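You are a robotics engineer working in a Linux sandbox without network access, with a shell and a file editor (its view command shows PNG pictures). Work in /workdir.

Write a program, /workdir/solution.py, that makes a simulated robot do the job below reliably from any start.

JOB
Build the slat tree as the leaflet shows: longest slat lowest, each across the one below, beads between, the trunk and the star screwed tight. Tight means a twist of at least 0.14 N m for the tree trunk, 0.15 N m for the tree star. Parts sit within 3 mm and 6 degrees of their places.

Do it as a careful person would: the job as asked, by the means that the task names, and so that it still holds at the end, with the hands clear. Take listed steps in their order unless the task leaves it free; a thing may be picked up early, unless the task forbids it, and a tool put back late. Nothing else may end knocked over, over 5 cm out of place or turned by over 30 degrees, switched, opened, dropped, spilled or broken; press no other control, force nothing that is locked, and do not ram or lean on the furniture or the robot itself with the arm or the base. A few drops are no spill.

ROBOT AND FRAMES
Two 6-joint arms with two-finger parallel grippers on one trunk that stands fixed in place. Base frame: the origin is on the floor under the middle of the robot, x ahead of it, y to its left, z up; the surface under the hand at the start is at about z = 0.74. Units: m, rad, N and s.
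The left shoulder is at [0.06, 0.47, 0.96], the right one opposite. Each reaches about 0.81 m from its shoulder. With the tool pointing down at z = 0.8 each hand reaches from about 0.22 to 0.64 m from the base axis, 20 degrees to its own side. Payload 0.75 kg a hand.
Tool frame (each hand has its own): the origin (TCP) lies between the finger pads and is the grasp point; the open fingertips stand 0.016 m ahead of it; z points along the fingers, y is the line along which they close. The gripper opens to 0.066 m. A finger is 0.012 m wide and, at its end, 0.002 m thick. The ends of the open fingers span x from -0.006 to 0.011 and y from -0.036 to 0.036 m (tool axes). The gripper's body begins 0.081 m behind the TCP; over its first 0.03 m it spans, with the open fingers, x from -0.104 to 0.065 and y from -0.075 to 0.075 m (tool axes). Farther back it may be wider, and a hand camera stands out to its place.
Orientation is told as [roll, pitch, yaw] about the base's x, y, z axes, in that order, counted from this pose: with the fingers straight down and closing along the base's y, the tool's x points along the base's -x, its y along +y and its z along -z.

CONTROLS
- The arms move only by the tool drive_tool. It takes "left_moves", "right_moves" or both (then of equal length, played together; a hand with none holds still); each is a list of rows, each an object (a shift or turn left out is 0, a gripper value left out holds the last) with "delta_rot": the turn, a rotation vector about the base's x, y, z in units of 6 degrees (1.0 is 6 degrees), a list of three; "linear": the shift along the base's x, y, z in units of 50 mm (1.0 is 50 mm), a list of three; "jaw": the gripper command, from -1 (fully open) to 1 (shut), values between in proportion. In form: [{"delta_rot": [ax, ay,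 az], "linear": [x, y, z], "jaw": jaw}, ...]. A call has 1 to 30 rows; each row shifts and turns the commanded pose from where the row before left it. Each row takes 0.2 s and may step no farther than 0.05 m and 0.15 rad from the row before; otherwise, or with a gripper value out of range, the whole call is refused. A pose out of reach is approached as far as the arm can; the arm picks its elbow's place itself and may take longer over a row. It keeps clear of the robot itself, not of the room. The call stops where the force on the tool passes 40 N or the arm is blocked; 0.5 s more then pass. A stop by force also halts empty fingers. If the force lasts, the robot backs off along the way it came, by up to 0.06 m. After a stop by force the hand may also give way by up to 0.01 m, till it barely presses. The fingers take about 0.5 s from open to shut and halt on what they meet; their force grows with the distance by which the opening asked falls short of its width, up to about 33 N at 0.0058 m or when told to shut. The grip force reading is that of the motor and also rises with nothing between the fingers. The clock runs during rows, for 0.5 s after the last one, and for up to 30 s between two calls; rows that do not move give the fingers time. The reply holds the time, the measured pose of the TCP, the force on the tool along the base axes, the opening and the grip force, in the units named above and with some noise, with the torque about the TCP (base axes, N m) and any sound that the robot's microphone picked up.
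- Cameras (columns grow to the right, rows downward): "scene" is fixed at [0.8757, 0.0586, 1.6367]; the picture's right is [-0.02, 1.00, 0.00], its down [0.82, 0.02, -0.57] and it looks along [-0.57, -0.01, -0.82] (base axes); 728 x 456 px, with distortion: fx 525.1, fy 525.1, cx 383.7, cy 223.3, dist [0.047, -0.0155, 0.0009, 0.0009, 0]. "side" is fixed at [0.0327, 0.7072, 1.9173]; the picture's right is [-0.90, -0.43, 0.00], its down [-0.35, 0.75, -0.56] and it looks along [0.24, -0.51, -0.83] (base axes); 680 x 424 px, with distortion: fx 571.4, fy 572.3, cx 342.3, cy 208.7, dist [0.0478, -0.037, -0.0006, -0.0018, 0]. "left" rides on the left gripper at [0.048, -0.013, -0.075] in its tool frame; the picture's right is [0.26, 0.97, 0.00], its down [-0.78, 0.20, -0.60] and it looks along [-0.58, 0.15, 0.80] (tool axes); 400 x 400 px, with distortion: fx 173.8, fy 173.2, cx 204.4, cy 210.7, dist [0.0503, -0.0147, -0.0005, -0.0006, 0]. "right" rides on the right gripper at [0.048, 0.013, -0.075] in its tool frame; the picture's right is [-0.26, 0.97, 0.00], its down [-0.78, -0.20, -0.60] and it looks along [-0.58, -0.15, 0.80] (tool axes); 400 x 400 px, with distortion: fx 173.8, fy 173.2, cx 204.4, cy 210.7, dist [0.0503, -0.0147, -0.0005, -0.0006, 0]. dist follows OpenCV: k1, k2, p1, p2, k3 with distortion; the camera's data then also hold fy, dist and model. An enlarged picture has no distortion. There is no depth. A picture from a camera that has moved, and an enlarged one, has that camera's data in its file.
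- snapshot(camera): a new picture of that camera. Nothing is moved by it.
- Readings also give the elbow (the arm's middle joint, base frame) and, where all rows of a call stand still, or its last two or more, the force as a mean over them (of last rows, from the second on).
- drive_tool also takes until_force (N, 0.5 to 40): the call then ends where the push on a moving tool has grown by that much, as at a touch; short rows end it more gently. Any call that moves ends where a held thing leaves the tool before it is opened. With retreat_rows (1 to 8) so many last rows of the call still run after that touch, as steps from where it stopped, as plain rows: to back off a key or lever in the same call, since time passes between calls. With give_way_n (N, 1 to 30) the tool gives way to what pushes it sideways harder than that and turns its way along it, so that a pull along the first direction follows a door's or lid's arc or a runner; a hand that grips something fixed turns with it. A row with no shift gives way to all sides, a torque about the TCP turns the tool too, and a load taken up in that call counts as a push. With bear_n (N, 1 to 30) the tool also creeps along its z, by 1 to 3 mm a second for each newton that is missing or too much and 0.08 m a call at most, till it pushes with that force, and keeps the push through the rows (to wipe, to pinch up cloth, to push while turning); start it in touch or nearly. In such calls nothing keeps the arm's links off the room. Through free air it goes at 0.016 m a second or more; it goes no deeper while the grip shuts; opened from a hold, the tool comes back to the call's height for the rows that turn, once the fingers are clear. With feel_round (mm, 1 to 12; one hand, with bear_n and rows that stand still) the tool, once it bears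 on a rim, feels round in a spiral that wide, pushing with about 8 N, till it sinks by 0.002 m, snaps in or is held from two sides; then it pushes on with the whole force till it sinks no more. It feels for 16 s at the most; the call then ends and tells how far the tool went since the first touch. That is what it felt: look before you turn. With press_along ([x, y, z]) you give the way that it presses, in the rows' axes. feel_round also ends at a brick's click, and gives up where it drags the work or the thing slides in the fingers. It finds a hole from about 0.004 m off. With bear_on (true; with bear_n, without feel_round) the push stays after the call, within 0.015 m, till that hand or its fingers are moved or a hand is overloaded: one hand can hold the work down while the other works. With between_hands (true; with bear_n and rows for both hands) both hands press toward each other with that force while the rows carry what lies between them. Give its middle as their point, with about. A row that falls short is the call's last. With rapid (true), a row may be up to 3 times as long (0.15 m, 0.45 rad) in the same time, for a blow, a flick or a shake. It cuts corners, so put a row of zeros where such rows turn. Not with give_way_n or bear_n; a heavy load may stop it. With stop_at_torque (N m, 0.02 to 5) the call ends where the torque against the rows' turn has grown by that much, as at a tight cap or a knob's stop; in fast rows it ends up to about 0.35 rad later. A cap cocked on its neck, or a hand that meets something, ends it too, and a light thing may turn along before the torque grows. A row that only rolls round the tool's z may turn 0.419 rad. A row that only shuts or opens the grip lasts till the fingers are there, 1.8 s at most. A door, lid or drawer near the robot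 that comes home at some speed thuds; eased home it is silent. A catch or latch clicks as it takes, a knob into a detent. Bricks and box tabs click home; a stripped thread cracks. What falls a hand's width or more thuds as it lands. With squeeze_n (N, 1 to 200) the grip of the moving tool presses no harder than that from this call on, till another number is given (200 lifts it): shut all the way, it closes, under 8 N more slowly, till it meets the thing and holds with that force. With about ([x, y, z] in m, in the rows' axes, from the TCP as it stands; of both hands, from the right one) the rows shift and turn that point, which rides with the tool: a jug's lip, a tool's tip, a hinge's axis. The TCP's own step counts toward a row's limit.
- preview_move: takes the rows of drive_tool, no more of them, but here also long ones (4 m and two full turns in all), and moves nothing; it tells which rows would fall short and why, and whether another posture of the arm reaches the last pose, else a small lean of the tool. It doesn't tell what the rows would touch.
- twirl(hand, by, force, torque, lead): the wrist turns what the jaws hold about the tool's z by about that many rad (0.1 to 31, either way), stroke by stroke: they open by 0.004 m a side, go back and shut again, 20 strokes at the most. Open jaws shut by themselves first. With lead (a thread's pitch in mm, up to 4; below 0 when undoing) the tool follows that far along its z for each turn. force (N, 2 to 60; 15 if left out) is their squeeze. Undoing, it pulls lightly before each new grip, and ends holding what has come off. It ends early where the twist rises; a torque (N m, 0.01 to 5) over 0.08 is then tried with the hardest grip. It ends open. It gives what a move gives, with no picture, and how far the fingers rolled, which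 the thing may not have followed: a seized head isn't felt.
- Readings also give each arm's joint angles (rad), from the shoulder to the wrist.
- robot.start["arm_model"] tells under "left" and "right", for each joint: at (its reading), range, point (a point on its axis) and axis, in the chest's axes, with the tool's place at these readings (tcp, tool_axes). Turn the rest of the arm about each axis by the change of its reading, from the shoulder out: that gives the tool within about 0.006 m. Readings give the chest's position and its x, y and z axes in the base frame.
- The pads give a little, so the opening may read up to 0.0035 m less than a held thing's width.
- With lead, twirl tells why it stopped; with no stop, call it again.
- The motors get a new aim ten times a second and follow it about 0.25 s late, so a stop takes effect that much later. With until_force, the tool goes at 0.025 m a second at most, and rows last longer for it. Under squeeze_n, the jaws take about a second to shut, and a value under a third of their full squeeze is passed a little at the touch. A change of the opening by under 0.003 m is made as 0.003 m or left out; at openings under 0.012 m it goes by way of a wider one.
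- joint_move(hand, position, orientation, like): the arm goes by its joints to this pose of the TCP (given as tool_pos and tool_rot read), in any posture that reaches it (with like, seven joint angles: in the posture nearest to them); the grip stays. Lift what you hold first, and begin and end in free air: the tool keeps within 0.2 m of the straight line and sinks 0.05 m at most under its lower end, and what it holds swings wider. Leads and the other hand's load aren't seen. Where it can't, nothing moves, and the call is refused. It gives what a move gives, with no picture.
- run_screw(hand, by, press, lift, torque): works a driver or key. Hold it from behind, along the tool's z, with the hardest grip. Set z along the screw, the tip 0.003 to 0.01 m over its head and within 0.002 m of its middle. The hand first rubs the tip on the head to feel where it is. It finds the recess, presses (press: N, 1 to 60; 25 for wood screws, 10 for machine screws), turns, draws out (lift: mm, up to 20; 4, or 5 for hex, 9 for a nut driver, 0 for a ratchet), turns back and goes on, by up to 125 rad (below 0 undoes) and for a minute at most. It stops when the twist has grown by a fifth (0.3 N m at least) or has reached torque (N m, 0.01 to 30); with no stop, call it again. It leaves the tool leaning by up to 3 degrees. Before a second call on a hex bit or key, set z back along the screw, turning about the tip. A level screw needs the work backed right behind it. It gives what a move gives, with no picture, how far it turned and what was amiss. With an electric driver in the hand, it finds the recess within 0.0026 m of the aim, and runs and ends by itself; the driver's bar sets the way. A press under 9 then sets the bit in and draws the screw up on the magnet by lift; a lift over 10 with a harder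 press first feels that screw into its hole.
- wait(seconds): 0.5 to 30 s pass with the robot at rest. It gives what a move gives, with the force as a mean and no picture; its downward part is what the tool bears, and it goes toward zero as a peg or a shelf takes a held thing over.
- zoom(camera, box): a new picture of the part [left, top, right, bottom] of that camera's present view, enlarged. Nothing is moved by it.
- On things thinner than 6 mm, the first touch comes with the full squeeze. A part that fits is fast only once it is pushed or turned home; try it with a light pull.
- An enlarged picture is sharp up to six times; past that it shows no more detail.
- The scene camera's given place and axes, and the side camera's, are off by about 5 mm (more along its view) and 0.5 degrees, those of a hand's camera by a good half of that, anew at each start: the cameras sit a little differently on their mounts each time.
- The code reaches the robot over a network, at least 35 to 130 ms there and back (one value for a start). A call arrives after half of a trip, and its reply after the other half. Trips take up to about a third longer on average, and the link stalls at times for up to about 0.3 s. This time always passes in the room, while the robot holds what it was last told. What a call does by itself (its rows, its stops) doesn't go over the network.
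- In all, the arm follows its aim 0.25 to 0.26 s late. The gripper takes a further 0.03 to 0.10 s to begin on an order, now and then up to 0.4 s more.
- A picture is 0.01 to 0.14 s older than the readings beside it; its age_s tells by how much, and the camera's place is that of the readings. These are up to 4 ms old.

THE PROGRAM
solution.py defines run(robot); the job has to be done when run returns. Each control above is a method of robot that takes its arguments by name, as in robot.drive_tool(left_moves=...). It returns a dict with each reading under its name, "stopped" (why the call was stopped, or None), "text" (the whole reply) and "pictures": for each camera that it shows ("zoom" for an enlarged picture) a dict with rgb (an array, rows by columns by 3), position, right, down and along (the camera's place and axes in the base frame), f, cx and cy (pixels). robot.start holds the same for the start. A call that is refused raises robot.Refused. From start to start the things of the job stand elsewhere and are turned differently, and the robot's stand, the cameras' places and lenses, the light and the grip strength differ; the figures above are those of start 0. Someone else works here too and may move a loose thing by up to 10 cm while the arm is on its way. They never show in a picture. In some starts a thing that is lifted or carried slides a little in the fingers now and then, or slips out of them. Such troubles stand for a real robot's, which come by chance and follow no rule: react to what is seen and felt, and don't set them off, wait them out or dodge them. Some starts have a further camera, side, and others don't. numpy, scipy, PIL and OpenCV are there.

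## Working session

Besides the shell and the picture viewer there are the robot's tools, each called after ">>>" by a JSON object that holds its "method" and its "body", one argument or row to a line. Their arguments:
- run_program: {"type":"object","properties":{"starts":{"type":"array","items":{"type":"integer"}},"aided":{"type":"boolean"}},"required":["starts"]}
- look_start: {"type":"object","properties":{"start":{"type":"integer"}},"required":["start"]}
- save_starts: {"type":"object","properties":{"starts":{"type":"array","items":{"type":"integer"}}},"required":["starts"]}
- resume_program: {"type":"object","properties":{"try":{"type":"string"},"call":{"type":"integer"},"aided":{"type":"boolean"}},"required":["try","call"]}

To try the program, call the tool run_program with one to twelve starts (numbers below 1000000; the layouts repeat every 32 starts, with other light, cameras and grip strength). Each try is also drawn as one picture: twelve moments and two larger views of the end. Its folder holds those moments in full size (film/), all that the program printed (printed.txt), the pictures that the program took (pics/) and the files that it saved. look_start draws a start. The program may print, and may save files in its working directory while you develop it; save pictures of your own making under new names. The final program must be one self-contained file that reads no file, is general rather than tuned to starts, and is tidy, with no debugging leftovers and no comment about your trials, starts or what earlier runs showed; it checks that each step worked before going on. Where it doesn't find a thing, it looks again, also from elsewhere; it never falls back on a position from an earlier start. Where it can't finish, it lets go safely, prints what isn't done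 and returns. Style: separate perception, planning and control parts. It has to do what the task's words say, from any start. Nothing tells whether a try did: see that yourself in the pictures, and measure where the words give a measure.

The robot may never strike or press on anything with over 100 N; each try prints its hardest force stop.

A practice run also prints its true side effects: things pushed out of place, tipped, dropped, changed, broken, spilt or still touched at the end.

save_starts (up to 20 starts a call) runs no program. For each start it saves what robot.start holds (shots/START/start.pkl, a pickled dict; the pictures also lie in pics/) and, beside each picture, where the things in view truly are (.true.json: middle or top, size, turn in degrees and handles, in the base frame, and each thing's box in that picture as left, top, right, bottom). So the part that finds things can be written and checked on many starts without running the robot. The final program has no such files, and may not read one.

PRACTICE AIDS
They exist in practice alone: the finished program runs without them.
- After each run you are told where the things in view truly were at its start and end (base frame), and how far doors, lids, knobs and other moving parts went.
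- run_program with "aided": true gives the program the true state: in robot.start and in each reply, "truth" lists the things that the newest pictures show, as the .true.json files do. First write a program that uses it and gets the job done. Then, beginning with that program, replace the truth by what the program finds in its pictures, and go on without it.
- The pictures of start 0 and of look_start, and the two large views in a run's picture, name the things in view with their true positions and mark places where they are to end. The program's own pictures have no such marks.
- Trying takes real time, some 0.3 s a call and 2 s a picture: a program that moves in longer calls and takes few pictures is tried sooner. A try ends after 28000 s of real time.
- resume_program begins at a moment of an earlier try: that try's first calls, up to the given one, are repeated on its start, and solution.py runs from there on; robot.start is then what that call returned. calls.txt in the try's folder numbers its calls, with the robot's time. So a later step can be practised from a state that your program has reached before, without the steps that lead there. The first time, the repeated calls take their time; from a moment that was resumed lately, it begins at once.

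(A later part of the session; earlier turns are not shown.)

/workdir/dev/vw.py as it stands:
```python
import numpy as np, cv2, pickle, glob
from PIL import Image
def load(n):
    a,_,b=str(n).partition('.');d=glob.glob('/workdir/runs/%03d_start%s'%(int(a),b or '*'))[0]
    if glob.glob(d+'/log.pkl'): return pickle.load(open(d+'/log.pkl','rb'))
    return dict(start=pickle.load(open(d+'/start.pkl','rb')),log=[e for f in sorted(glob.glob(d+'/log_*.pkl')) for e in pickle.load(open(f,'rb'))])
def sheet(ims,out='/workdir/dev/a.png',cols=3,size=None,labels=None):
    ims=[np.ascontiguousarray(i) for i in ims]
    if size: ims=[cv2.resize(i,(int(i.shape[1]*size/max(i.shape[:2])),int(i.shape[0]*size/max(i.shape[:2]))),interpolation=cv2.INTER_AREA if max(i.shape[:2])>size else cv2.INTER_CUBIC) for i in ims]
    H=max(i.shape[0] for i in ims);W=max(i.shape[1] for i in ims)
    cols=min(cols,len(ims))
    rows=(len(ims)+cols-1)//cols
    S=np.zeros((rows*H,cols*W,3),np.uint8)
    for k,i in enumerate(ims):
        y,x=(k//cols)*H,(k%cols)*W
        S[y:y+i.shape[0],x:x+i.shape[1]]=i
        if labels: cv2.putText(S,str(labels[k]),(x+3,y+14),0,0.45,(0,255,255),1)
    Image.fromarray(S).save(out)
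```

>>> {"method": "run_program", "body": {
  "starts": [146,147,148,149,150,151,152,153,154,155,156,157]
}}

```text
start 146: the program ran to its end; ended at 1448 s after 918 calls; force stops 0; side effects: none; picture: runs/034_start146/film.png
truly, at the start (base frame, m): cast stone base middle [0.388, 0.093, 0.758], turned -126.0 degrees; tree slat middle [0.361, 0.311, 0.745], turned -93.0 degrees; barrel bead middle [0.249, 0.027, 0.747], turned -145.0 degrees; tree slat middle [0.548, 0.197, 0.745], turned -108.0 degrees; barrel bead middle [0.353, -0.104, 0.747], turned -160.0 degrees; tree slat middle [0.24, 0.316, 0.745], turned -89.0 degrees; barrel bead middle [0.235, -0.09, 0.747], turned -58.0 degrees; tree slat middle [0.483, 0.317, 0.745], turned -91.0 degrees; barrel bead middle [0.474, -0.199, 0.747], turned 139.0 degrees; tree slat middle [0.286, 0.325, 0.745], turned -89.0 degrees; barrel bead middle [0.217, -0.157, 0.747], turned -149.0 degrees; tree slat middle [0.43, 0.285, 0.745], turned -112.0 degrees; tree trunk middle [0.497, -0.034, 0.838], turned -160.0 degrees; tree star middle [0.525, -0.109, 0.781], turned -70.0 degrees; trunk holder middle [0.511, -0.071, 0.748], turned -70.0 degrees; ring quarter middle [0.276, -0.335, 0.749], turned -92.0 degrees
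truly, at the end (base frame, m): cast stone base middle [0.32, -0.037, 0.758], turned -148.0 degrees; tree slat middle [0.32, -0.037, 0.805], turned 136.0 degrees; barrel bead middle [0.32, -0.037, 0.844], turned -31.0 degrees; tree slat middle [0.32, -0.037, 0.831], turned -135.0 degrees; barrel bead middle [0.32, -0.037, 0.895], turned 106.0 degrees; tree slat middle [0.32, -0.037, 0.856], turned 137.0 degrees; barrel bead middle [0.32, -0.037, 0.921], turned -41.0 degrees; tree slat middle [0.32, -0.037, 0.882], turned 46.0 degrees; barrel bead middle [0.32, -0.037, 0.869], turned 164.0 degrees; tree slat middle [0.32, -0.037, 0.908], turned 134.0 degrees; barrel bead middle [0.32, -0.037, 0.818], turned -179.0 degrees; tree slat middle [0.32, -0.037, 0.934], turned 45.0 degrees; tree trunk middle [0.32, -0.037, 0.858], turned -146.0 degrees; tree star middle [0.32, -0.037, 0.973], turned 155.0 degrees; ring quarter middle [0.276, -0.335, 0.749], turned -92.0 degrees; ring quarter middle [0.381, -0.335, 0.749], turned -88.0 degrees
To set the base within reach: the bead is not where it was
The tree is built.

start 147: the program ran to its end; ended at 1476 s after 911 calls; force stops 0; side effects: none; picture: runs/034_start147/film.png
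truly, at the start (base frame, m): cast stone base middle [0.357, -0.018, 0.758], turned -49.0 degrees; tree slat middle [0.366, 0.179, 0.745], turned -94.0 degrees; barrel bead middle [0.221, -0.077, 0.747], turned -161.0 degrees; tree slat middle [0.549, 0.13, 0.745], turned -88.0 degrees; barrel bead middle [0.288, -0.121, 0.747], turned 62.0 degrees; tree slat middle [0.255, 0.235, 0.745], turned -97.0 degrees; barrel bead middle [0.322, -0.233, 0.747], turned 144.0 degrees; tree slat middle [0.48, 0.17, 0.745], turned -93.0 degrees; barrel bead middle [0.433, -0.152, 0.747], turned -178.0 degrees; tree slat middle [0.314, 0.193, 0.745], turned -97.0 degrees; barrel bead middle [0.392, -0.242, 0.747], turned -155.0 degrees; tree slat middle [0.43, 0.188, 0.745], turned -89.0 degrees; tree trunk middle [0.54, -0.215, 0.838], turned 161.0 degrees; tree star middle [0.514, -0.291, 0.781], turned -109.0 degrees; trunk holder middle [0.527, -0.253, 0.748], turned -109.0 degrees; ring quarter middle [0.276, -0.435, 0.749], turned -92.0 degrees
truly, at the end (base frame, m): cast stone base middle [0.328, -0.043, 0.758], turned -61.0 degrees; tree slat middle [0.328, -0.042, 0.805], turned 135.0 degrees; barrel bead middle [0.328, -0.043, 0.895], turned -148.0 degrees; tree slat middle [0.328, -0.042, 0.831], turned -135.0 degrees; barrel bead middle [0.328, -0.043, 0.869], turned 72.0 degrees; tree slat middle [0.328, -0.042, 0.857], turned -46.0 degrees; barrel bead middle [0.328, -0.043, 0.921], turned 169.0 degrees; tree slat middle [0.328, -0.043, 0.882], turned -137.0 degrees; barrel bead middle [0.328, -0.043, 0.818], turned -171.0 degrees; tree slat middle [0.328, -0.043, 0.908], turned 134.0 degrees; barrel bead middle [0.328, -0.043, 0.844], turned -126.0 degrees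; tree slat middle [0.328, -0.043, 0.934], turned 44.0 degrees; tree trunk middle [0.328, -0.043, 0.858], turned -168.0 degrees; tree star middle [0.328, -0.043, 0.973], turned -38.0 degrees; ring quarter middle [0.276, -0.435, 0.749], turned -92.0 degrees; ring quarter middle [0.381, -0.435, 0.749], turned -88.0 degrees
The tree is built.

start 148: the program ran to its end; ended at 1476 s after 930 calls; force stops 0; side effects: none; picture: runs/034_start148/film.png
truly, at the start (base frame, m): cast stone base middle [0.478, -0.031, 0.758], turned 12.0 degrees; tree slat middle [0.411, 0.172, 0.745], turned -93.0 degrees; barrel bead middle [0.28, -0.087, 0.747], turned 143.0 degrees; tree slat middle [0.58, 0.183, 0.745], turned -92.0 degrees; barrel bead middle [0.426, -0.169, 0.747], turned -179.0 degrees; tree slat middle [0.288, 0.132, 0.745], turned -70.0 degrees; barrel bead middle [0.382, -0.095, 0.747], turned -142.0 degrees; tree slat middle [0.507, 0.225, 0.745], turned -87.0 degrees; barrel bead middle [0.298, -0.161, 0.747], turned -164.0 degrees; tree slat middle [0.359, 0.129, 0.745], turned -85.0 degrees; barrel bead middle [0.316, -0.311, 0.747], turned -89.0 degrees; tree slat middle [0.46, 0.215, 0.745], turned 84.0 degrees; tree trunk middle [0.499, -0.169, 0.838], turned -154.0 degrees; tree star middle [0.534, -0.241, 0.781], turned -64.0 degrees; trunk holder middle [0.517, -0.205, 0.748], turned -64.0 degrees; ring quarter middle [0.326, -0.435, 0.749], turned -92.0 degrees
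truly, at the end (base frame, m): cast stone base middle [0.313, -0.03, 0.758], turned 22.0 degrees; tree slat middle [0.314, -0.03, 0.805], turned 138.0 degrees; barrel bead middle [0.312, -0.03, 0.895], turned 172.0 degrees; tree slat middle [0.313, -0.03, 0.831], turned -131.0 degrees; barrel bead middle [0.312, -0.03, 0.844], turned -172.0 degrees; tree slat middle [0.312, -0.03, 0.856], turned -42.0 degrees; barrel bead middle [0.312, -0.031, 0.921], turned -60.0 degrees; tree slat middle [0.313, -0.03, 0.882], turned 48.0 degrees; barrel bead middle [0.313, -0.03, 0.818], turned -174.0 degrees; tree slat middle [0.312, -0.031, 0.908], turned -42.0 degrees; barrel bead middle [0.312, -0.03, 0.869], turned -55.0 degrees; tree slat middle [0.312, -0.03, 0.934], turned -132.0 degrees; tree trunk middle [0.313, -0.03, 0.858], turned -132.0 degrees; tree star middle [0.313, -0.03, 0.973], turned 155.0 degrees; ring quarter middle [0.326, -0.435, 0.749], turned -92.0 degrees; trunk holder middle [0.516, -0.206, 0.748], turned -64.0 degrees
The tree is built.

start 149: the program ran to its end; ended at 1518 s after 921 calls; force stops 0; side effects: none; picture: runs/034_start149/film.png
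truly, at the start (base frame, m): cast stone base middle [0.417, -0.035, 0.758], turned 29.0 degrees; tree slat middle [0.358, 0.198, 0.745], turned -89.0 degrees; barrel bead middle [0.325, -0.047, 0.747], turned 171.0 degrees; tree slat middle [0.533, 0.141, 0.745], turned -90.0 degrees; barrel bead middle [0.406, -0.135, 0.747], turned -167.0 degrees; tree slat middle [0.256, 0.249, 0.745], turned -99.0 degrees; barrel bead middle [0.342, -0.171, 0.747], turned 155.0 degrees; tree slat middle [0.475, 0.234, 0.745], turned -81.0 degrees; barrel bead middle [0.284, -0.191, 0.747], turned -162.0 degrees; tree slat middle [0.298, 0.086, 0.745], turned -106.0 degrees; barrel bead middle [0.348, -0.271, 0.747], turned -176.0 degrees; tree slat middle [0.442, 0.083, 0.745], turned -90.0 degrees; tree trunk middle [0.442, -0.221, 0.838], turned -150.0 degrees; tree star middle [0.482, -0.291, 0.781], turned -60.0 degrees; trunk holder middle [0.462, -0.256, 0.748], turned -60.0 degrees; ring quarter middle [0.381, -0.435, 0.749], turned -88.0 degrees
truly, at the end (base frame, m): cast stone base middle [0.334, -0.039, 0.758], turned 38.0 degrees; tree slat middle [0.333, -0.039, 0.805], turned 142.0 degrees; barrel bead middle [0.334, -0.039, 0.895], turned 157.0 degrees; tree slat middle [0.334, -0.039, 0.831], turned -129.0 degrees; barrel bead middle [0.334, -0.039, 0.921], turned -146.0 degrees; tree slat middle [0.334, -0.039, 0.856], turned -39.0 degrees; barrel bead middle [0.334, -0.039, 0.818], turned 123.0 degrees; tree slat middle [0.334, -0.039, 0.882], turned 52.0 degrees; barrel bead middle [0.334, -0.039, 0.844], turned -138.0 degrees; tree slat middle [0.334, -0.039, 0.908], turned -38.0 degrees; barrel bead middle [0.333, -0.039, 0.869], turned -140.0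 degrees; tree slat middle [0.334, -0.039, 0.934], turned -128.0 degrees; tree trunk middle [0.334, -0.039, 0.858], turned 17.0 degrees; tree star middle [0.334, -0.039, 0.973], turned 164.0 degrees; ring quarter middle [0.276, -0.435, 0.749], turned -92.0 degrees; ring quarter middle [0.381, -0.435, 0.749], turned -88.0 degrees
The tree is built.

start 150: the program ran to its end; ended at 1362 s after 881 calls; force stops 0; side effects: none; picture: runs/034_start150/film.png
truly, at the start (base frame, m): cast stone base middle [0.377, 0.056, 0.758], turned 128.0 degrees; tree slat middle [0.37, 0.234, 0.745], turned -88.0 degrees; barrel bead middle [0.231, -0.026, 0.747], turned -123.0 degrees; tree slat middle [0.544, 0.235, 0.745], turned -95.0 degrees; barrel bead middle [0.284, -0.11, 0.747], turned 143.0 degrees; tree slat middle [0.236, 0.131, 0.745], turned -77.0 degrees; barrel bead middle [0.39, -0.152, 0.747], turned 169.0 degrees; tree slat middle [0.485, 0.207, 0.745], turned -77.0 degrees; barrel bead middle [0.364, -0.094, 0.747], turned 147.0 degrees; tree slat middle [0.313, 0.255, 0.745], turned -98.0 degrees; barrel bead middle [0.302, -0.218, 0.747], turned 105.0 degrees; tree slat middle [0.428, 0.291, 0.745], turned -84.0 degrees; tree trunk middle [0.517, -0.121, 0.838], turned 152.0 degrees; tree star middle [0.479, -0.192, 0.781], turned -118.0 degrees; trunk holder middle [0.498, -0.156, 0.748], turned -118.0 degrees; ring quarter middle [0.381, -0.385, 0.749], turned -88.0 degrees
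truly, at the end (base frame, m): cast stone base middle [0.341, -0.04, 0.758], turned 119.0 degrees; tree slat middle [0.341, -0.039, 0.805], turned 138.0 degrees; barrel bead middle [0.34, -0.039, 0.844], turned -73.0 degrees; tree slat middle [0.341, -0.039, 0.831], turned -133.0 degrees; barrel bead middle [0.341, -0.039, 0.869], turned 111.0 degrees; tree slat middle [0.341, -0.039, 0.856], turned 135.0 degrees; barrel bead middle [0.341, -0.039, 0.921], turned 177.0 degrees; tree slat middle [0.341, -0.039, 0.882], turned -134.0 degrees; barrel bead middle [0.341, -0.039, 0.895], turned -154.0 degrees; tree slat middle [0.341, -0.039, 0.908], turned 135.0 degrees; barrel bead middle [0.341, -0.039, 0.818], turned 140.0 degrees; tree slat middle [0.341, -0.039, 0.934], turned 47.0 degrees; tree trunk middle [0.341, -0.04, 0.858], turned 166.0 degrees; tree star middle [0.341, -0.04, 0.973], turned -20.0 degrees; ring quarter middle [0.276, -0.385, 0.749], turned -92.0 degrees; ring quarter middle [0.381, -0.385, 0.749], turned -88.0 degrees
To set the base within reach: the bead is not where it was
The tree is built.

start 151: the program ran to its end; ended at 1273 s after 817 calls; force stops 0; side effects: none; picture: runs/034_start151/film.png
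truly, at the start (base frame, m): cast stone base middle [0.487, 0.0, 0.758], turned 148.0 degrees; tree slat middle [0.364, 0.255, 0.745], turned -90.0 degrees; barrel bead middle [0.241, 0.027, 0.747], turned 175.0 degrees; tree slat middle [0.523, 0.251, 0.745], turned -88.0 degrees; barrel bead middle [0.285, -0.05, 0.747], turned -179.0 degrees; tree slat middle [0.224, 0.231, 0.745], turned -97.0 degrees; barrel bead middle [0.28, -0.148, 0.747], turned -160.0 degrees; tree slat middle [0.48, 0.25, 0.745], turned -91.0 degrees; barrel bead middle [0.48, -0.105, 0.747], turned 148.0 degrees; tree slat middle [0.311, 0.298, 0.745], turned -98.0 degrees; barrel bead middle [0.363, -0.164, 0.747], turned 170.0 degrees; tree slat middle [0.425, 0.164, 0.745], turned -65.0 degrees; tree trunk middle [0.561, -0.131, 0.838], turned 177.0 degrees; tree star middle [0.557, -0.211, 0.781], turned -93.0 degrees; leaflet middle [0.714, 0.074, 0.873], turned -91.0 degrees; trunk holder middle [0.559, -0.171, 0.748], turned -93.0 degrees
truly, at the end (base frame, m): cast stone base middle [0.362, -0.061, 0.758], turned 128.0 degrees; tree slat middle [0.362, -0.061, 0.805], turned 150.0 degrees; barrel bead middle [0.362, -0.061, 0.895], turned -151.0 degrees; tree slat middle [0.361, -0.061, 0.831], turned -121.0 degrees; barrel bead middle [0.362, -0.061, 0.921], turned -152.0 degrees; tree slat middle [0.362, -0.061, 0.856], turned -32.0 degrees; barrel bead middle [0.362, -0.061, 0.869], turned -132.0 degrees; tree slat middle [0.362, -0.061, 0.882], turned 59.0 degrees; barrel bead middle [0.362, -0.061, 0.844], turned 142.0 degrees; tree slat middle [0.362, -0.061, 0.908], turned 149.0 degrees; barrel bead middle [0.362, -0.061, 0.818], turned 179.0 degrees; tree slat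 middle [0.362, -0.061, 0.934], turned -122.0 degrees; tree trunk middle [0.362, -0.061, 0.858], turned 180.0 degrees; tree star middle [0.362, -0.061, 0.973], turned -24.0 degrees; ring quarter middle [0.276, -0.385, 0.749], turned -92.0 degrees; ring quarter middle [0.381, -0.385, 0.749], turned -88.0 degrees
The tree is built.

start 152: the program ran to its end; ended at 1467 s after 922 calls; force stops 0; side effects: none; picture: runs/034_start152/film.png
truly, at the start (base frame, m): cast stone base middle [0.479, 0.034, 0.758], turned -13.0 degrees; tree slat middle [0.464, 0.31, 0.745], turned -82.0 degrees; barrel bead middle [0.504, -0.13, 0.747], turned 64.0 degrees; tree slat middle [0.629, 0.26, 0.745], turned -94.0 degrees; barrel bead middle [0.397, -0.063, 0.747], turned 47.0 degrees; tree slat middle [0.33, 0.324, 0.745], turned -84.0 degrees; barrel bead middle [0.48, -0.176, 0.747], turned -150.0 degrees; tree slat middle [0.573, 0.279, 0.745], turned -98.0 degrees; barrel bead middle [0.399, -0.138, 0.747], turned -176.0 degrees; tree slat middle [0.396, 0.259, 0.745], turned -98.0 degrees; barrel bead middle [0.383, -0.213, 0.747], turned -67.0 degrees; tree slat middle [0.521, 0.289, 0.745], turned -94.0 degrees; tree trunk middle [0.608, -0.063, 0.838], turned 174.0 degrees; tree star middle [0.599, -0.142, 0.781], turned -96.0 degrees; ring quarter middle [0.376, -0.335, 0.749], turned -92.0 degrees
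truly, at the end (base frame, m): cast stone base middle [0.334, -0.07, 0.758], turned -36.0 degrees; tree slat middle [0.334, -0.07, 0.805], turned 144.0 degrees; barrel bead middle [0.333, -0.07, 0.869], turned 72.0 degrees; tree slat middle [0.334, -0.07, 0.831], turned -125.0 degrees; barrel bead middle [0.333, -0.071, 0.921], turned 86.0 degrees; tree slat middle [0.333, -0.07, 0.857], turned 146.0 degrees; barrel bead middle [0.333, -0.071, 0.895], turned -136.0 degrees; tree slat middle [0.333, -0.071, 0.882], turned -125.0 degrees; barrel bead middle [0.334, -0.07, 0.818], turned 161.0 degrees; tree slat middle [0.333, -0.071, 0.908], turned 145.0 degrees; barrel bead middle [0.334, -0.07, 0.844], turned -67.0 degrees; tree slat middle [0.333, -0.07, 0.934], turned 55.0 degrees; tree trunk middle [0.334, -0.07, 0.858], turned -146.0 degrees; tree star middle [0.334, -0.07, 0.973], turned -24.0 degrees; ring quarter middle [0.376, -0.335, 0.749], turned -92.0 degrees
To set the base within reach: the base slipped out of the left hand
To screw the trunk tight: the fingertips are not on the base
The tree is built.

start 153: the program ran to its end; ended at 1353 s after 891 calls; force stops 0; side effects: none; picture: runs/034_start153/film.png
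truly, at the start (base frame, m): cast stone base middle [0.357, 0.017, 0.758], turned 178.0 degrees; tree slat middle [0.46, 0.211, 0.745], turned -95.0 degrees; barrel bead middle [0.351, -0.159, 0.747], turned 111.0 degrees; tree slat middle [0.646, 0.143, 0.745], turned -87.0 degrees; barrel bead middle [0.402, -0.108, 0.747], turned 167.0 degrees; tree slat middle [0.346, 0.182, 0.745], turned -106.0 degrees; barrel bead middle [0.365, -0.215, 0.747], turned -177.0 degrees; tree slat middle [0.582, 0.21, 0.745], turned -101.0 degrees; barrel bead middle [0.439, -0.164, 0.747], turned -153.0 degrees; tree slat middle [0.406, 0.211, 0.745], turned -89.0 degrees; barrel bead middle [0.444, -0.277, 0.747], turned -179.0 degrees; tree slat middle [0.518, 0.084, 0.745], turned -87.0 degrees; tree trunk middle [0.61, -0.041, 0.838], turned 176.0 degrees; tree star middle [0.605, -0.121, 0.781], turned -94.0 degrees; trunk holder middle [0.607, -0.081, 0.748], turned -94.0 degrees; ring quarter middle [0.376, -0.435, 0.749], turned -92.0 degrees
truly, at the end (base frame, m): cast stone base middle [0.34, -0.047, 0.758], turned 171.0 degrees; tree slat middle [0.34, -0.048, 0.805], turned 147.0 degrees; barrel bead middle [0.34, -0.047, 0.818], turned 146.0 degrees; tree slat middle [0.34, -0.047, 0.831], turned -125.0 degrees; barrel bead middle [0.34, -0.048, 0.921], turned -95.0 degrees; tree slat middle [0.34, -0.048, 0.856], turned 145.0 degrees; barrel bead middle [0.34, -0.048, 0.869], turned -169.0 degrees; tree slat middle [0.34, -0.048, 0.882], turned -124.0 degrees; barrel bead middle [0.34, -0.048, 0.844], turned -171.0 degrees; tree slat middle [0.34, -0.048, 0.908], turned 145.0 degrees; barrel bead middle [0.339, -0.047, 0.895], turned -150.0 degrees;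 tree slat middle [0.34, -0.048, 0.934], turned -124.0 degrees; tree trunk middle [0.34, -0.047, 0.858], turned 170.0 degrees; tree star middle [0.34, -0.047, 0.973], turned -18.0 degrees; ring quarter middle [0.376, -0.435, 0.749], turned -92.0 degrees; ring quarter middle [0.481, -0.436, 0.749], turned -88.0 degrees
The tree is built.

start 154: the program ran to its end; ended at 1285 s after 827 calls; force stops 0; side effects: none; picture: runs/034_start154/film.png
truly, at the start (base frame, m): cast stone base middle [0.373, 0.022, 0.758], turned 112.0 degrees; tree slat middle [0.476, 0.195, 0.745], turned -92.0 degrees; barrel bead middle [0.495, -0.087, 0.747], turned 174.0 degrees; tree slat middle [0.644, 0.182, 0.745], turned -91.0 degrees; barrel bead middle [0.523, -0.209, 0.747], turned -178.0 degrees; tree slat middle [0.348, 0.213, 0.745], turned -95.0 degrees; barrel bead middle [0.454, -0.164, 0.747], turned 170.0 degrees; tree slat middle [0.573, 0.236, 0.745], turned -86.0 degrees; barrel bead middle [0.455, -0.268, 0.747], turned 176.0 degrees; tree slat middle [0.419, 0.152, 0.745], turned -109.0 degrees; barrel bead middle [0.413, -0.246, 0.747], turned 172.0 degrees; tree slat middle [0.568, 0.099, 0.745], turned -111.0 degrees; tree trunk middle [0.578, -0.035, 0.838], turned -168.0 degrees; tree star middle [0.595, -0.113, 0.781], turned -78.0 degrees; trunk holder middle [0.587, -0.074, 0.748], turned -78.0 degrees; ring quarter middle [0.376, -0.435, 0.749], turned -92.0 degrees
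truly, at the end (base frame, m): cast stone base middle [0.359, -0.059, 0.758], turned 92.0 degrees; tree slat middle [0.359, -0.059, 0.805], turned -125.0 degrees; barrel bead middle [0.359, -0.059, 0.818], turned -175.0 degrees; tree slat middle [0.359, -0.059, 0.831], turned -36.0 degrees; barrel bead middle [0.359, -0.059, 0.895], turned -160.0 degrees; tree slat middle [0.359, -0.059, 0.857], turned 54.0 degrees; barrel bead middle [0.359, -0.059, 0.844], turned 156.0 degrees; tree slat middle [0.359, -0.059, 0.882], turned -37.0 degrees; barrel bead middle [0.359, -0.059, 0.921], turned -163.0 degrees; tree slat middle [0.359, -0.06, 0.908], turned -126.0 degrees; barrel bead middle [0.359, -0.059, 0.869], turned -153.0 degrees; tree slat middle [0.359, -0.059, 0.934], turned -36.0 degrees; tree trunk middle [0.359, -0.059, 0.858], turned 179.0 degrees; tree star middle [0.359, -0.059, 0.973], turned -21.0 degrees; ring quarter middle [0.376, -0.435, 0.749], turned -92.0 degrees
To thread slat 2: the slat is not where it was
The tree is built.

start 155: the program ran to its end; ended at 1493 s after 918 calls; force stops 0; side effects: none; picture: runs/034_start155/film.png
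truly, at the start (base frame, m): cast stone base middle [0.352, 0.049, 0.758], turned -179.0 degrees; tree slat middle [0.473, 0.31, 0.745], turned -95.0 degrees; barrel bead middle [0.412, -0.059, 0.747], turned 123.0 degrees; tree slat middle [0.639, 0.215, 0.745], turned -96.0 degrees; barrel bead middle [0.482, 0.03, 0.747], turned -177.0 degrees; tree slat middle [0.367, 0.337, 0.745], turned -90.0 degrees; barrel bead middle [0.342, -0.086, 0.747], turned -152.0 degrees; tree slat middle [0.536, 0.168, 0.745], turned -98.0 degrees; barrel bead middle [0.474, -0.1, 0.747], turned 116.0 degrees; tree slat middle [0.413, 0.254, 0.745], turned -93.0 degrees; barrel bead middle [0.46, -0.208, 0.747], turned -178.0 degrees; tree slat middle [0.549, 0.335, 0.745], turned -80.0 degrees; tree trunk middle [0.618, -0.068, 0.838], turned 151.0 degrees; tree star middle [0.579, -0.138, 0.781], turned -119.0 degrees; ring quarter middle [0.376, -0.335, 0.749], turned -92.0 degrees
truly, at the end (base frame, m): cast stone base middle [0.338, -0.048, 0.758], turned 174.0 degrees; tree slat middle [0.338, -0.048, 0.805], turned 137.0 degrees; barrel bead middle [0.337, -0.049, 0.895], turned 85.0 degrees; tree slat middle [0.337, -0.048, 0.831], turned -133.0 degrees; barrel bead middle [0.337, -0.049, 0.844], turned 180.0 degrees; tree slat middle [0.337, -0.049, 0.857], turned 137.0 degrees; barrel bead middle [0.337, -0.049, 0.921], turned 105.0 degrees; tree slat middle [0.337, -0.049, 0.882], turned -133.0 degrees; barrel bead middle [0.338, -0.049, 0.818], turned 120.0 degrees; tree slat middle [0.337, -0.049, 0.908], turned 136.0 degrees; barrel bead middle [0.337, -0.049, 0.869], turned -152.0 degrees; tree slat middle [0.337, -0.048, 0.934], turned -135.0 degrees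; tree trunk middle [0.338, -0.048, 0.858], turned 150.0 degrees; tree star middle [0.338, -0.048, 0.973], turned -23.0 degrees; ring quarter middle [0.376, -0.335, 0.749], turned -92.0 degrees; ring quarter middle [0.481, -0.336, 0.749], turned -88.0 degrees
The tree is built.

start 156: the program ran to its end; ended at 1300 s after 853 calls; force stops 0; side effects: none; picture: runs/034_start156/film.png
truly, at the start (base frame, m): cast stone base middle [0.399, -0.025, 0.758], turned -31.0 degrees; tree slat middle [0.412, 0.169, 0.745], turned -86.0 degrees; barrel bead middle [0.435, -0.173, 0.747], turned 180.0 degrees; tree slat middle [0.582, 0.07, 0.745], turned -90.0 degrees; barrel bead middle [0.305, -0.187, 0.747], turned 179.0 degrees; tree slat middle [0.282, 0.046, 0.745], turned -95.0 degrees; barrel bead middle [0.347, -0.23, 0.747], turned 148.0 degrees; tree slat middle [0.528, 0.121, 0.745], turned -101.0 degrees; barrel bead middle [0.425, -0.308, 0.747], turned -168.0 degrees; tree slat middle [0.36, 0.167, 0.745], turned -85.0 degrees; barrel bead middle [0.287, -0.334, 0.747], turned -19.0 degrees; tree slat middle [0.475, 0.143, 0.745], turned -96.0 degrees; tree trunk middle [0.495, -0.207, 0.838], turned 178.0 degrees; tree star middle [0.491, -0.287, 0.781], turned -92.0 degrees; trunk holder middle [0.493, -0.247, 0.748], turned -92.0 degrees; ring quarter middle [0.326, -0.485, 0.749], turned -92.0 degrees
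truly, at the end (base frame, m): cast stone base middle [0.35, -0.05, 0.758], turned -31.0 degrees; tree slat middle [0.35, -0.05, 0.805], turned 142.0 degrees; barrel bead middle [0.35, -0.05, 0.869], turned -145.0 degrees; tree slat middle [0.35, -0.05, 0.831], turned -128.0 degrees; barrel bead middle [0.35, -0.05, 0.818], turned -175.0 degrees; tree slat middle [0.35, -0.05, 0.857], turned -38.0 degrees; barrel bead middle [0.35, -0.05, 0.844], turned 164.0 degrees; tree slat middle [0.35, -0.05, 0.882], turned -128.0 degrees; barrel bead middle [0.35, -0.049, 0.895], turned -101.0 degrees; tree slat middle [0.35, -0.05, 0.908], turned 140.0 degrees; barrel bead middle [0.35, -0.05, 0.921], turned 98.0 degrees; tree slat middle [0.35, -0.05, 0.934], turned -132.0 degrees; tree trunk middle [0.35, -0.05, 0.858], turned -10.0 degrees; tree star middle [0.35, -0.05, 0.973], turned -10.0 degrees; ring quarter middle [0.326, -0.485, 0.749], turned -92.0 degrees; trunk holder middle [0.493, -0.247, 0.748], turned -92.0 degrees
To thread bead 2: the bead is not where it was
The tree is built.

start 157: the program ran to its end; ended at 1304 s after 874 calls; force stops 0; side effects: none; picture: runs/034_start157/film.png
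truly, at the start (base frame, m): cast stone base middle [0.438, 0.048, 0.758], turned 113.0 degrees; tree slat middle [0.405, 0.229, 0.745], turned -93.0 degrees; barrel bead middle [0.461, -0.084, 0.747], turned -48.0 degrees; tree slat middle [0.589, 0.28, 0.745], turned -90.0 degrees; barrel bead middle [0.313, -0.107, 0.747], turned -179.0 degrees; tree slat middle [0.295, 0.158, 0.745], turned -109.0 degrees; barrel bead middle [0.354, -0.125, 0.747], turned 164.0 degrees; tree slat middle [0.597, 0.119, 0.745], turned -90.0 degrees; barrel bead middle [0.363, -0.205, 0.747], turned -180.0 degrees; tree slat middle [0.36, 0.281, 0.745], turned -93.0 degrees; barrel bead middle [0.283, -0.153, 0.747], turned 83.0 degrees; tree slat middle [0.473, 0.316, 0.745], turned -52.0 degrees; tree trunk middle [0.539, -0.089, 0.838], turned -157.0 degrees; tree star middle [0.57, -0.162, 0.781], turned -67.0 degrees; trunk holder middle [0.555, -0.125, 0.748], turned -67.0 degrees; ring quarter middle [0.326, -0.385, 0.749], turned -92.0 degrees
truly, at the end (base frame, m): cast stone base middle [0.318, -0.025, 0.758], turned 98.0 degrees; tree slat middle [0.318, -0.026, 0.805], turned -121.0 degrees; barrel bead middle [0.318, -0.026, 0.869], turned -10.0 degrees; tree slat middle [0.318, -0.026, 0.83], turned -30.0 degrees; barrel bead middle [0.346, -0.052, 0.897], turned -25.0 degrees; tree slat middle [0.318, -0.026, 0.856], turned -121.0 degrees; barrel bead middle [0.318, -0.026, 0.817], turned 154.0 degrees; tree slat middle [0.318, -0.026, 0.882], turned -32.0 degrees; barrel bead middle [0.317, -0.026, 0.895], turned -164.0 degrees; tree slat middle [0.317, -0.026, 0.908], turned 61.0 degrees; barrel bead middle [0.318, -0.026, 0.843], turned 21.0 degrees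; tree slat middle [0.473, 0.316, 0.745], turned -52.0 degrees; tree trunk middle [0.318, -0.025, 0.858], turned -139.0 degrees; tree star middle [0.57, -0.162, 0.781], turned -67.0 degrees; ring quarter middle [0.326, -0.385, 0.749], turned -92.0 degrees; ring quarter middle [0.431, -0.385, 0.749], turned -88.0 degrees
To thread bead 5: the bead slipped out of the right hand
To thread bead 5: no bead is to be seen
To thread bead 5: no bead is to be seen
To thread bead 5: no bead is to be seen
To thread bead 5: no bead is to be seen
To thread bead 5: no bead is to be seen
To thread bead 5: no bead is to be seen
Not done: thread bead 5; thread slat 6; set slat 6 across; check the slats; put the star on; screw the star tight; check the tree
```

```bash
cd /workdir; cp solution.py dev/solution_034.py; ls runs/034_start157 runs/034_start157/film; ls runs/034_start157/pics | wc -l; grep -n "" runs/034_start157/calls.txt | sed -n '640,700p' | cut -c1-120
```

```text
runs/034_start157:
calls.txt
film
film.png
pics
printed.txt
solution.py

runs/034_start157/film:
00_0s.png
01_53s.png
02_90s.png
03_146s.png
04_231s.png
05_324s.png
06_501s.png
07_664s.png
08_820s.png
09_1013s.png
10_1119s.png
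11_1304s.png
702
640:640 961.4 s zoom
641:641 961.4 s zoom
642:642 961.5 s zoom
643:643 966.5 s drive_tool
644:644 967.3 s drive_tool
645:645 970.7 s drive_tool
646:646 970.7 s snapshot
647:647 973.2 s drive_tool
648:648 973.2 s snapshot
649:649 975.2 s drive_tool
650:650 976.8 s drive_tool
651:651 978.2 s drive_tool
652:652 979.7 s drive_tool
653:653 981.7 s drive_tool
654:654 981.7 s snapshot
655:655 981.9 s zoom
656:656 986.5 s drive_tool
657:657 986.6 s snapshot
658:658 986.9 s zoom
659:659 989.9 s drive_tool
660:660 991.6 s drive_tool
661:661 991.8 s zoom
662:662 991.8 s zoom
663:663 991.9 s zoom
664:664 992.0 s zoom
665:665 994.4 s drive_tool
666:666 995.8 s drive_tool
667:667 996.9 s drive_tool
668:668 997.0 s zoom
669:669 998.5 s drive_tool
670:670 999.6 s drive_tool
671:671 1000.8 s drive_tool
672:672 1002.0 s drive_tool
673:673 1003.3 s drive_tool
674:674 1005.2 s drive_tool
675:675 1006.3 s drive_tool
676:676 1007.5 s drive_tool
677:677 1008.9 s drive_tool
678:678 1010.5 s drive_tool
679:679 1011.5 s drive_tool
680:680 1013.5 s drive_tool
681:681 1017.1 s drive_tool
682:682 1021.1 s drive_tool
683:683 1021.1 s zoom
684:684 1021.2 s zoom
685:685 1023.1 s zoom
686:686 1023.2 s zoom
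687:687 1023.2 s zoom
688:688 1023.3 s zoom
689:689 1023.6 s snapshot
690:690 1023.7 s snapshot
691:691 1025.1 s zoom
692:692 1025.5 s zoom
693:693 1025.8 s zoom
694:694 1026.3 s zoom
695:695 1027.6 s drive_tool
696:696 1032.2 s drive_tool
697:697 1032.3 s snapshot
698:698 1035.6 s drive_tool
699:699 1035.6 s snapshot
700:700 1038.7 s drive_tool
```

View /workdir/runs/034_start157/film.png

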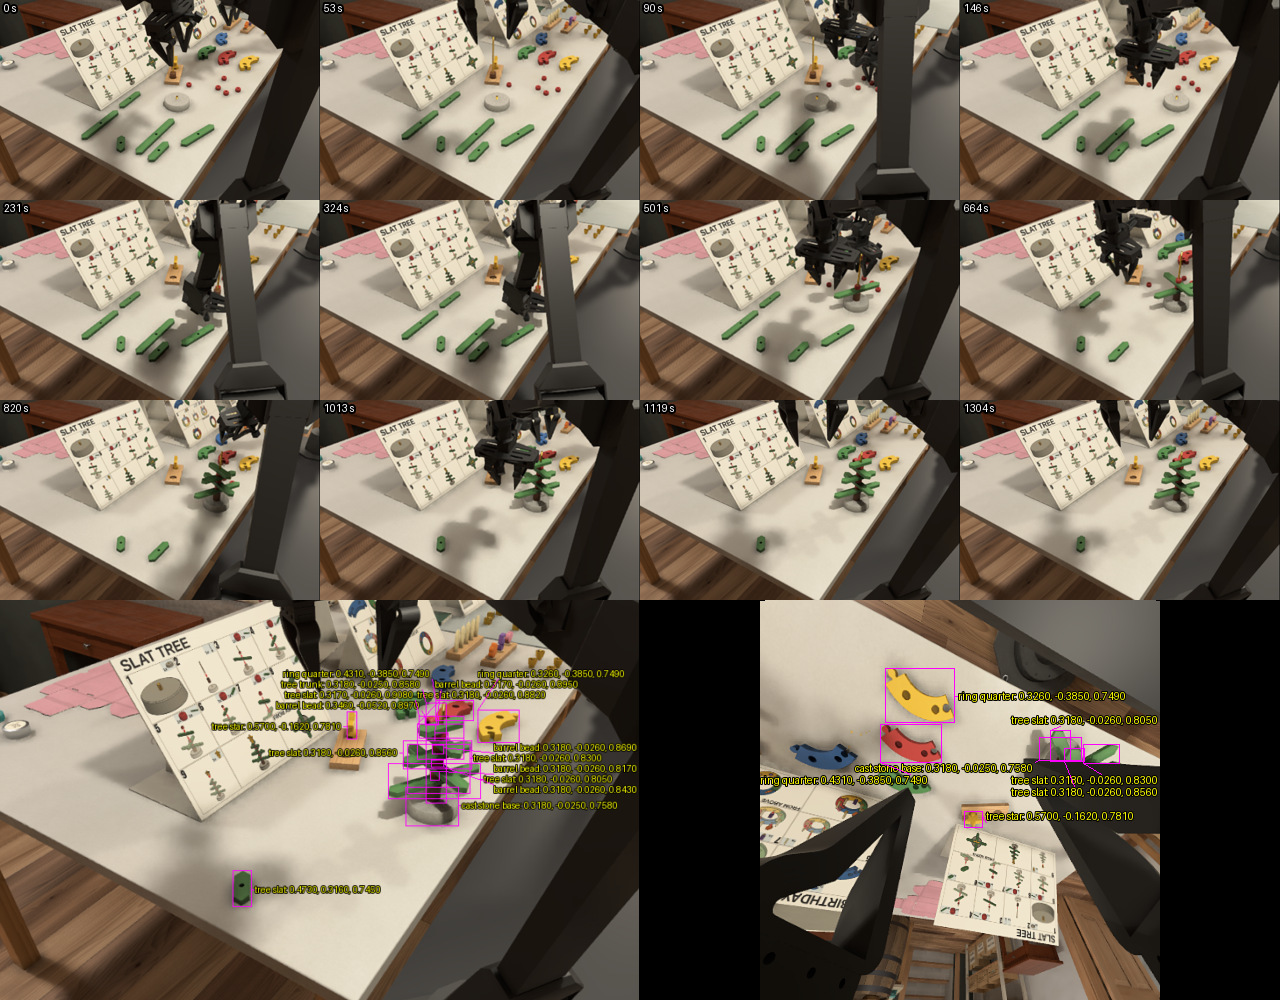

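```bash
cd /workdir; ls runs/034_start157/pics | sed -n '1,6p'; ls runs/034_start157/pics | grep png | awk -F_ '$1>=654 && $1<=694' | tr '\n' ' '; cat > dev/pp.py <<'E'
"""pp.py RUN.START COLS n,n,... : program's own pictures"""
from vw import *
import sys,os
a,b=sys.argv[1].split('.');d=glob.glob('/workdir/runs/%03d_start%s'%(int(a),b))[0]
fs=[f for n in sys.argv[3].split(',') for f in sorted(glob.glob(d+'/pics/%03d_*.png'%int(n)))]
sheet([np.array(Image.open(f).convert('RGB')) for f in fs],cols=int(sys.argv[2]),size=int(os.environ.get('S',320)),labels=[os.path.basename(f) for f in fs])
E
cd dev; python pp.py 34.157 4 654,655,657,658,661,662,663,664,668,683,684,685
```

```text
000_left.json
000_left.png
000_right.json
000_right.png
000_scene.json
000_scene.png
658_zoom.png 659_zoom.png 661_zoom.png 670_zoom.png 671_zoom.png 677_zoom.png 678_left.png 679_zoom.png 680_zoom.png 681_zoom.png 684_left.png 686_left.png 687_zoom.png 
```

View /workdir/dev/a.png

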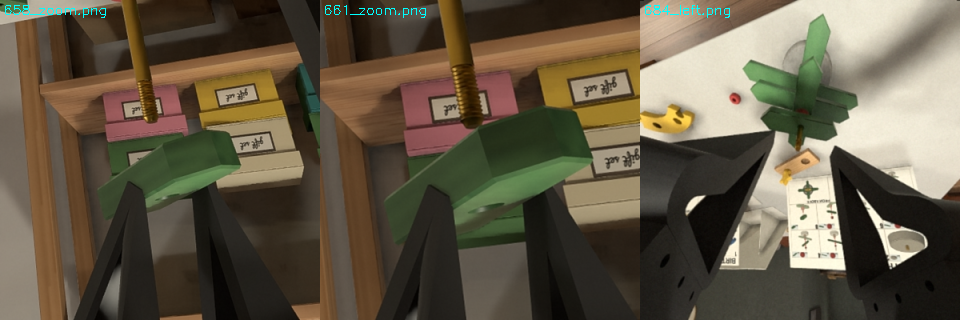

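```bash
cd /workdir; ls runs/034_start157/pics | grep png | awk -F_ '$1>=687 && $1<=790' | tr '\n' ' '
```

```text
687_zoom.png 695_zoom.png 696_zoom.png 697_zoom.png 701_right.png 703_right.png 709_right.png 710_zoom.png 712_right.png 713_zoom.png 716_zoom.png 717_zoom.png 718_zoom.png 719_zoom.png 723_zoom.png 739_zoom.png 740_zoom.png 741_zoom.png 742_zoom.png 743_zoom.png 744_zoom.png 745_scene.png 746_side.png 747_zoom.png 748_zoom.png 749_zoom.png 750_zoom.png 753_left.png 755_left.png 757_left.png 759_left.png 763_right.png 765_right.png 767_right.png 769_right.png 771_zoom.png 772_zoom.png 773_zoom.png 774_zoom.png 775_zoom.png 776_zoom.png 777_scene.png 778_side.png 779_zoom.png 780_zoom.png 781_zoom.png 782_zoom.png 785_left.png 787_left.png 789_left.png 
```

```bash
cd /workdir/dev; python pp.py 34.157 4 709,710,712,713,716,717,718,719,723,739,740,742
```

```text
(no output)
```

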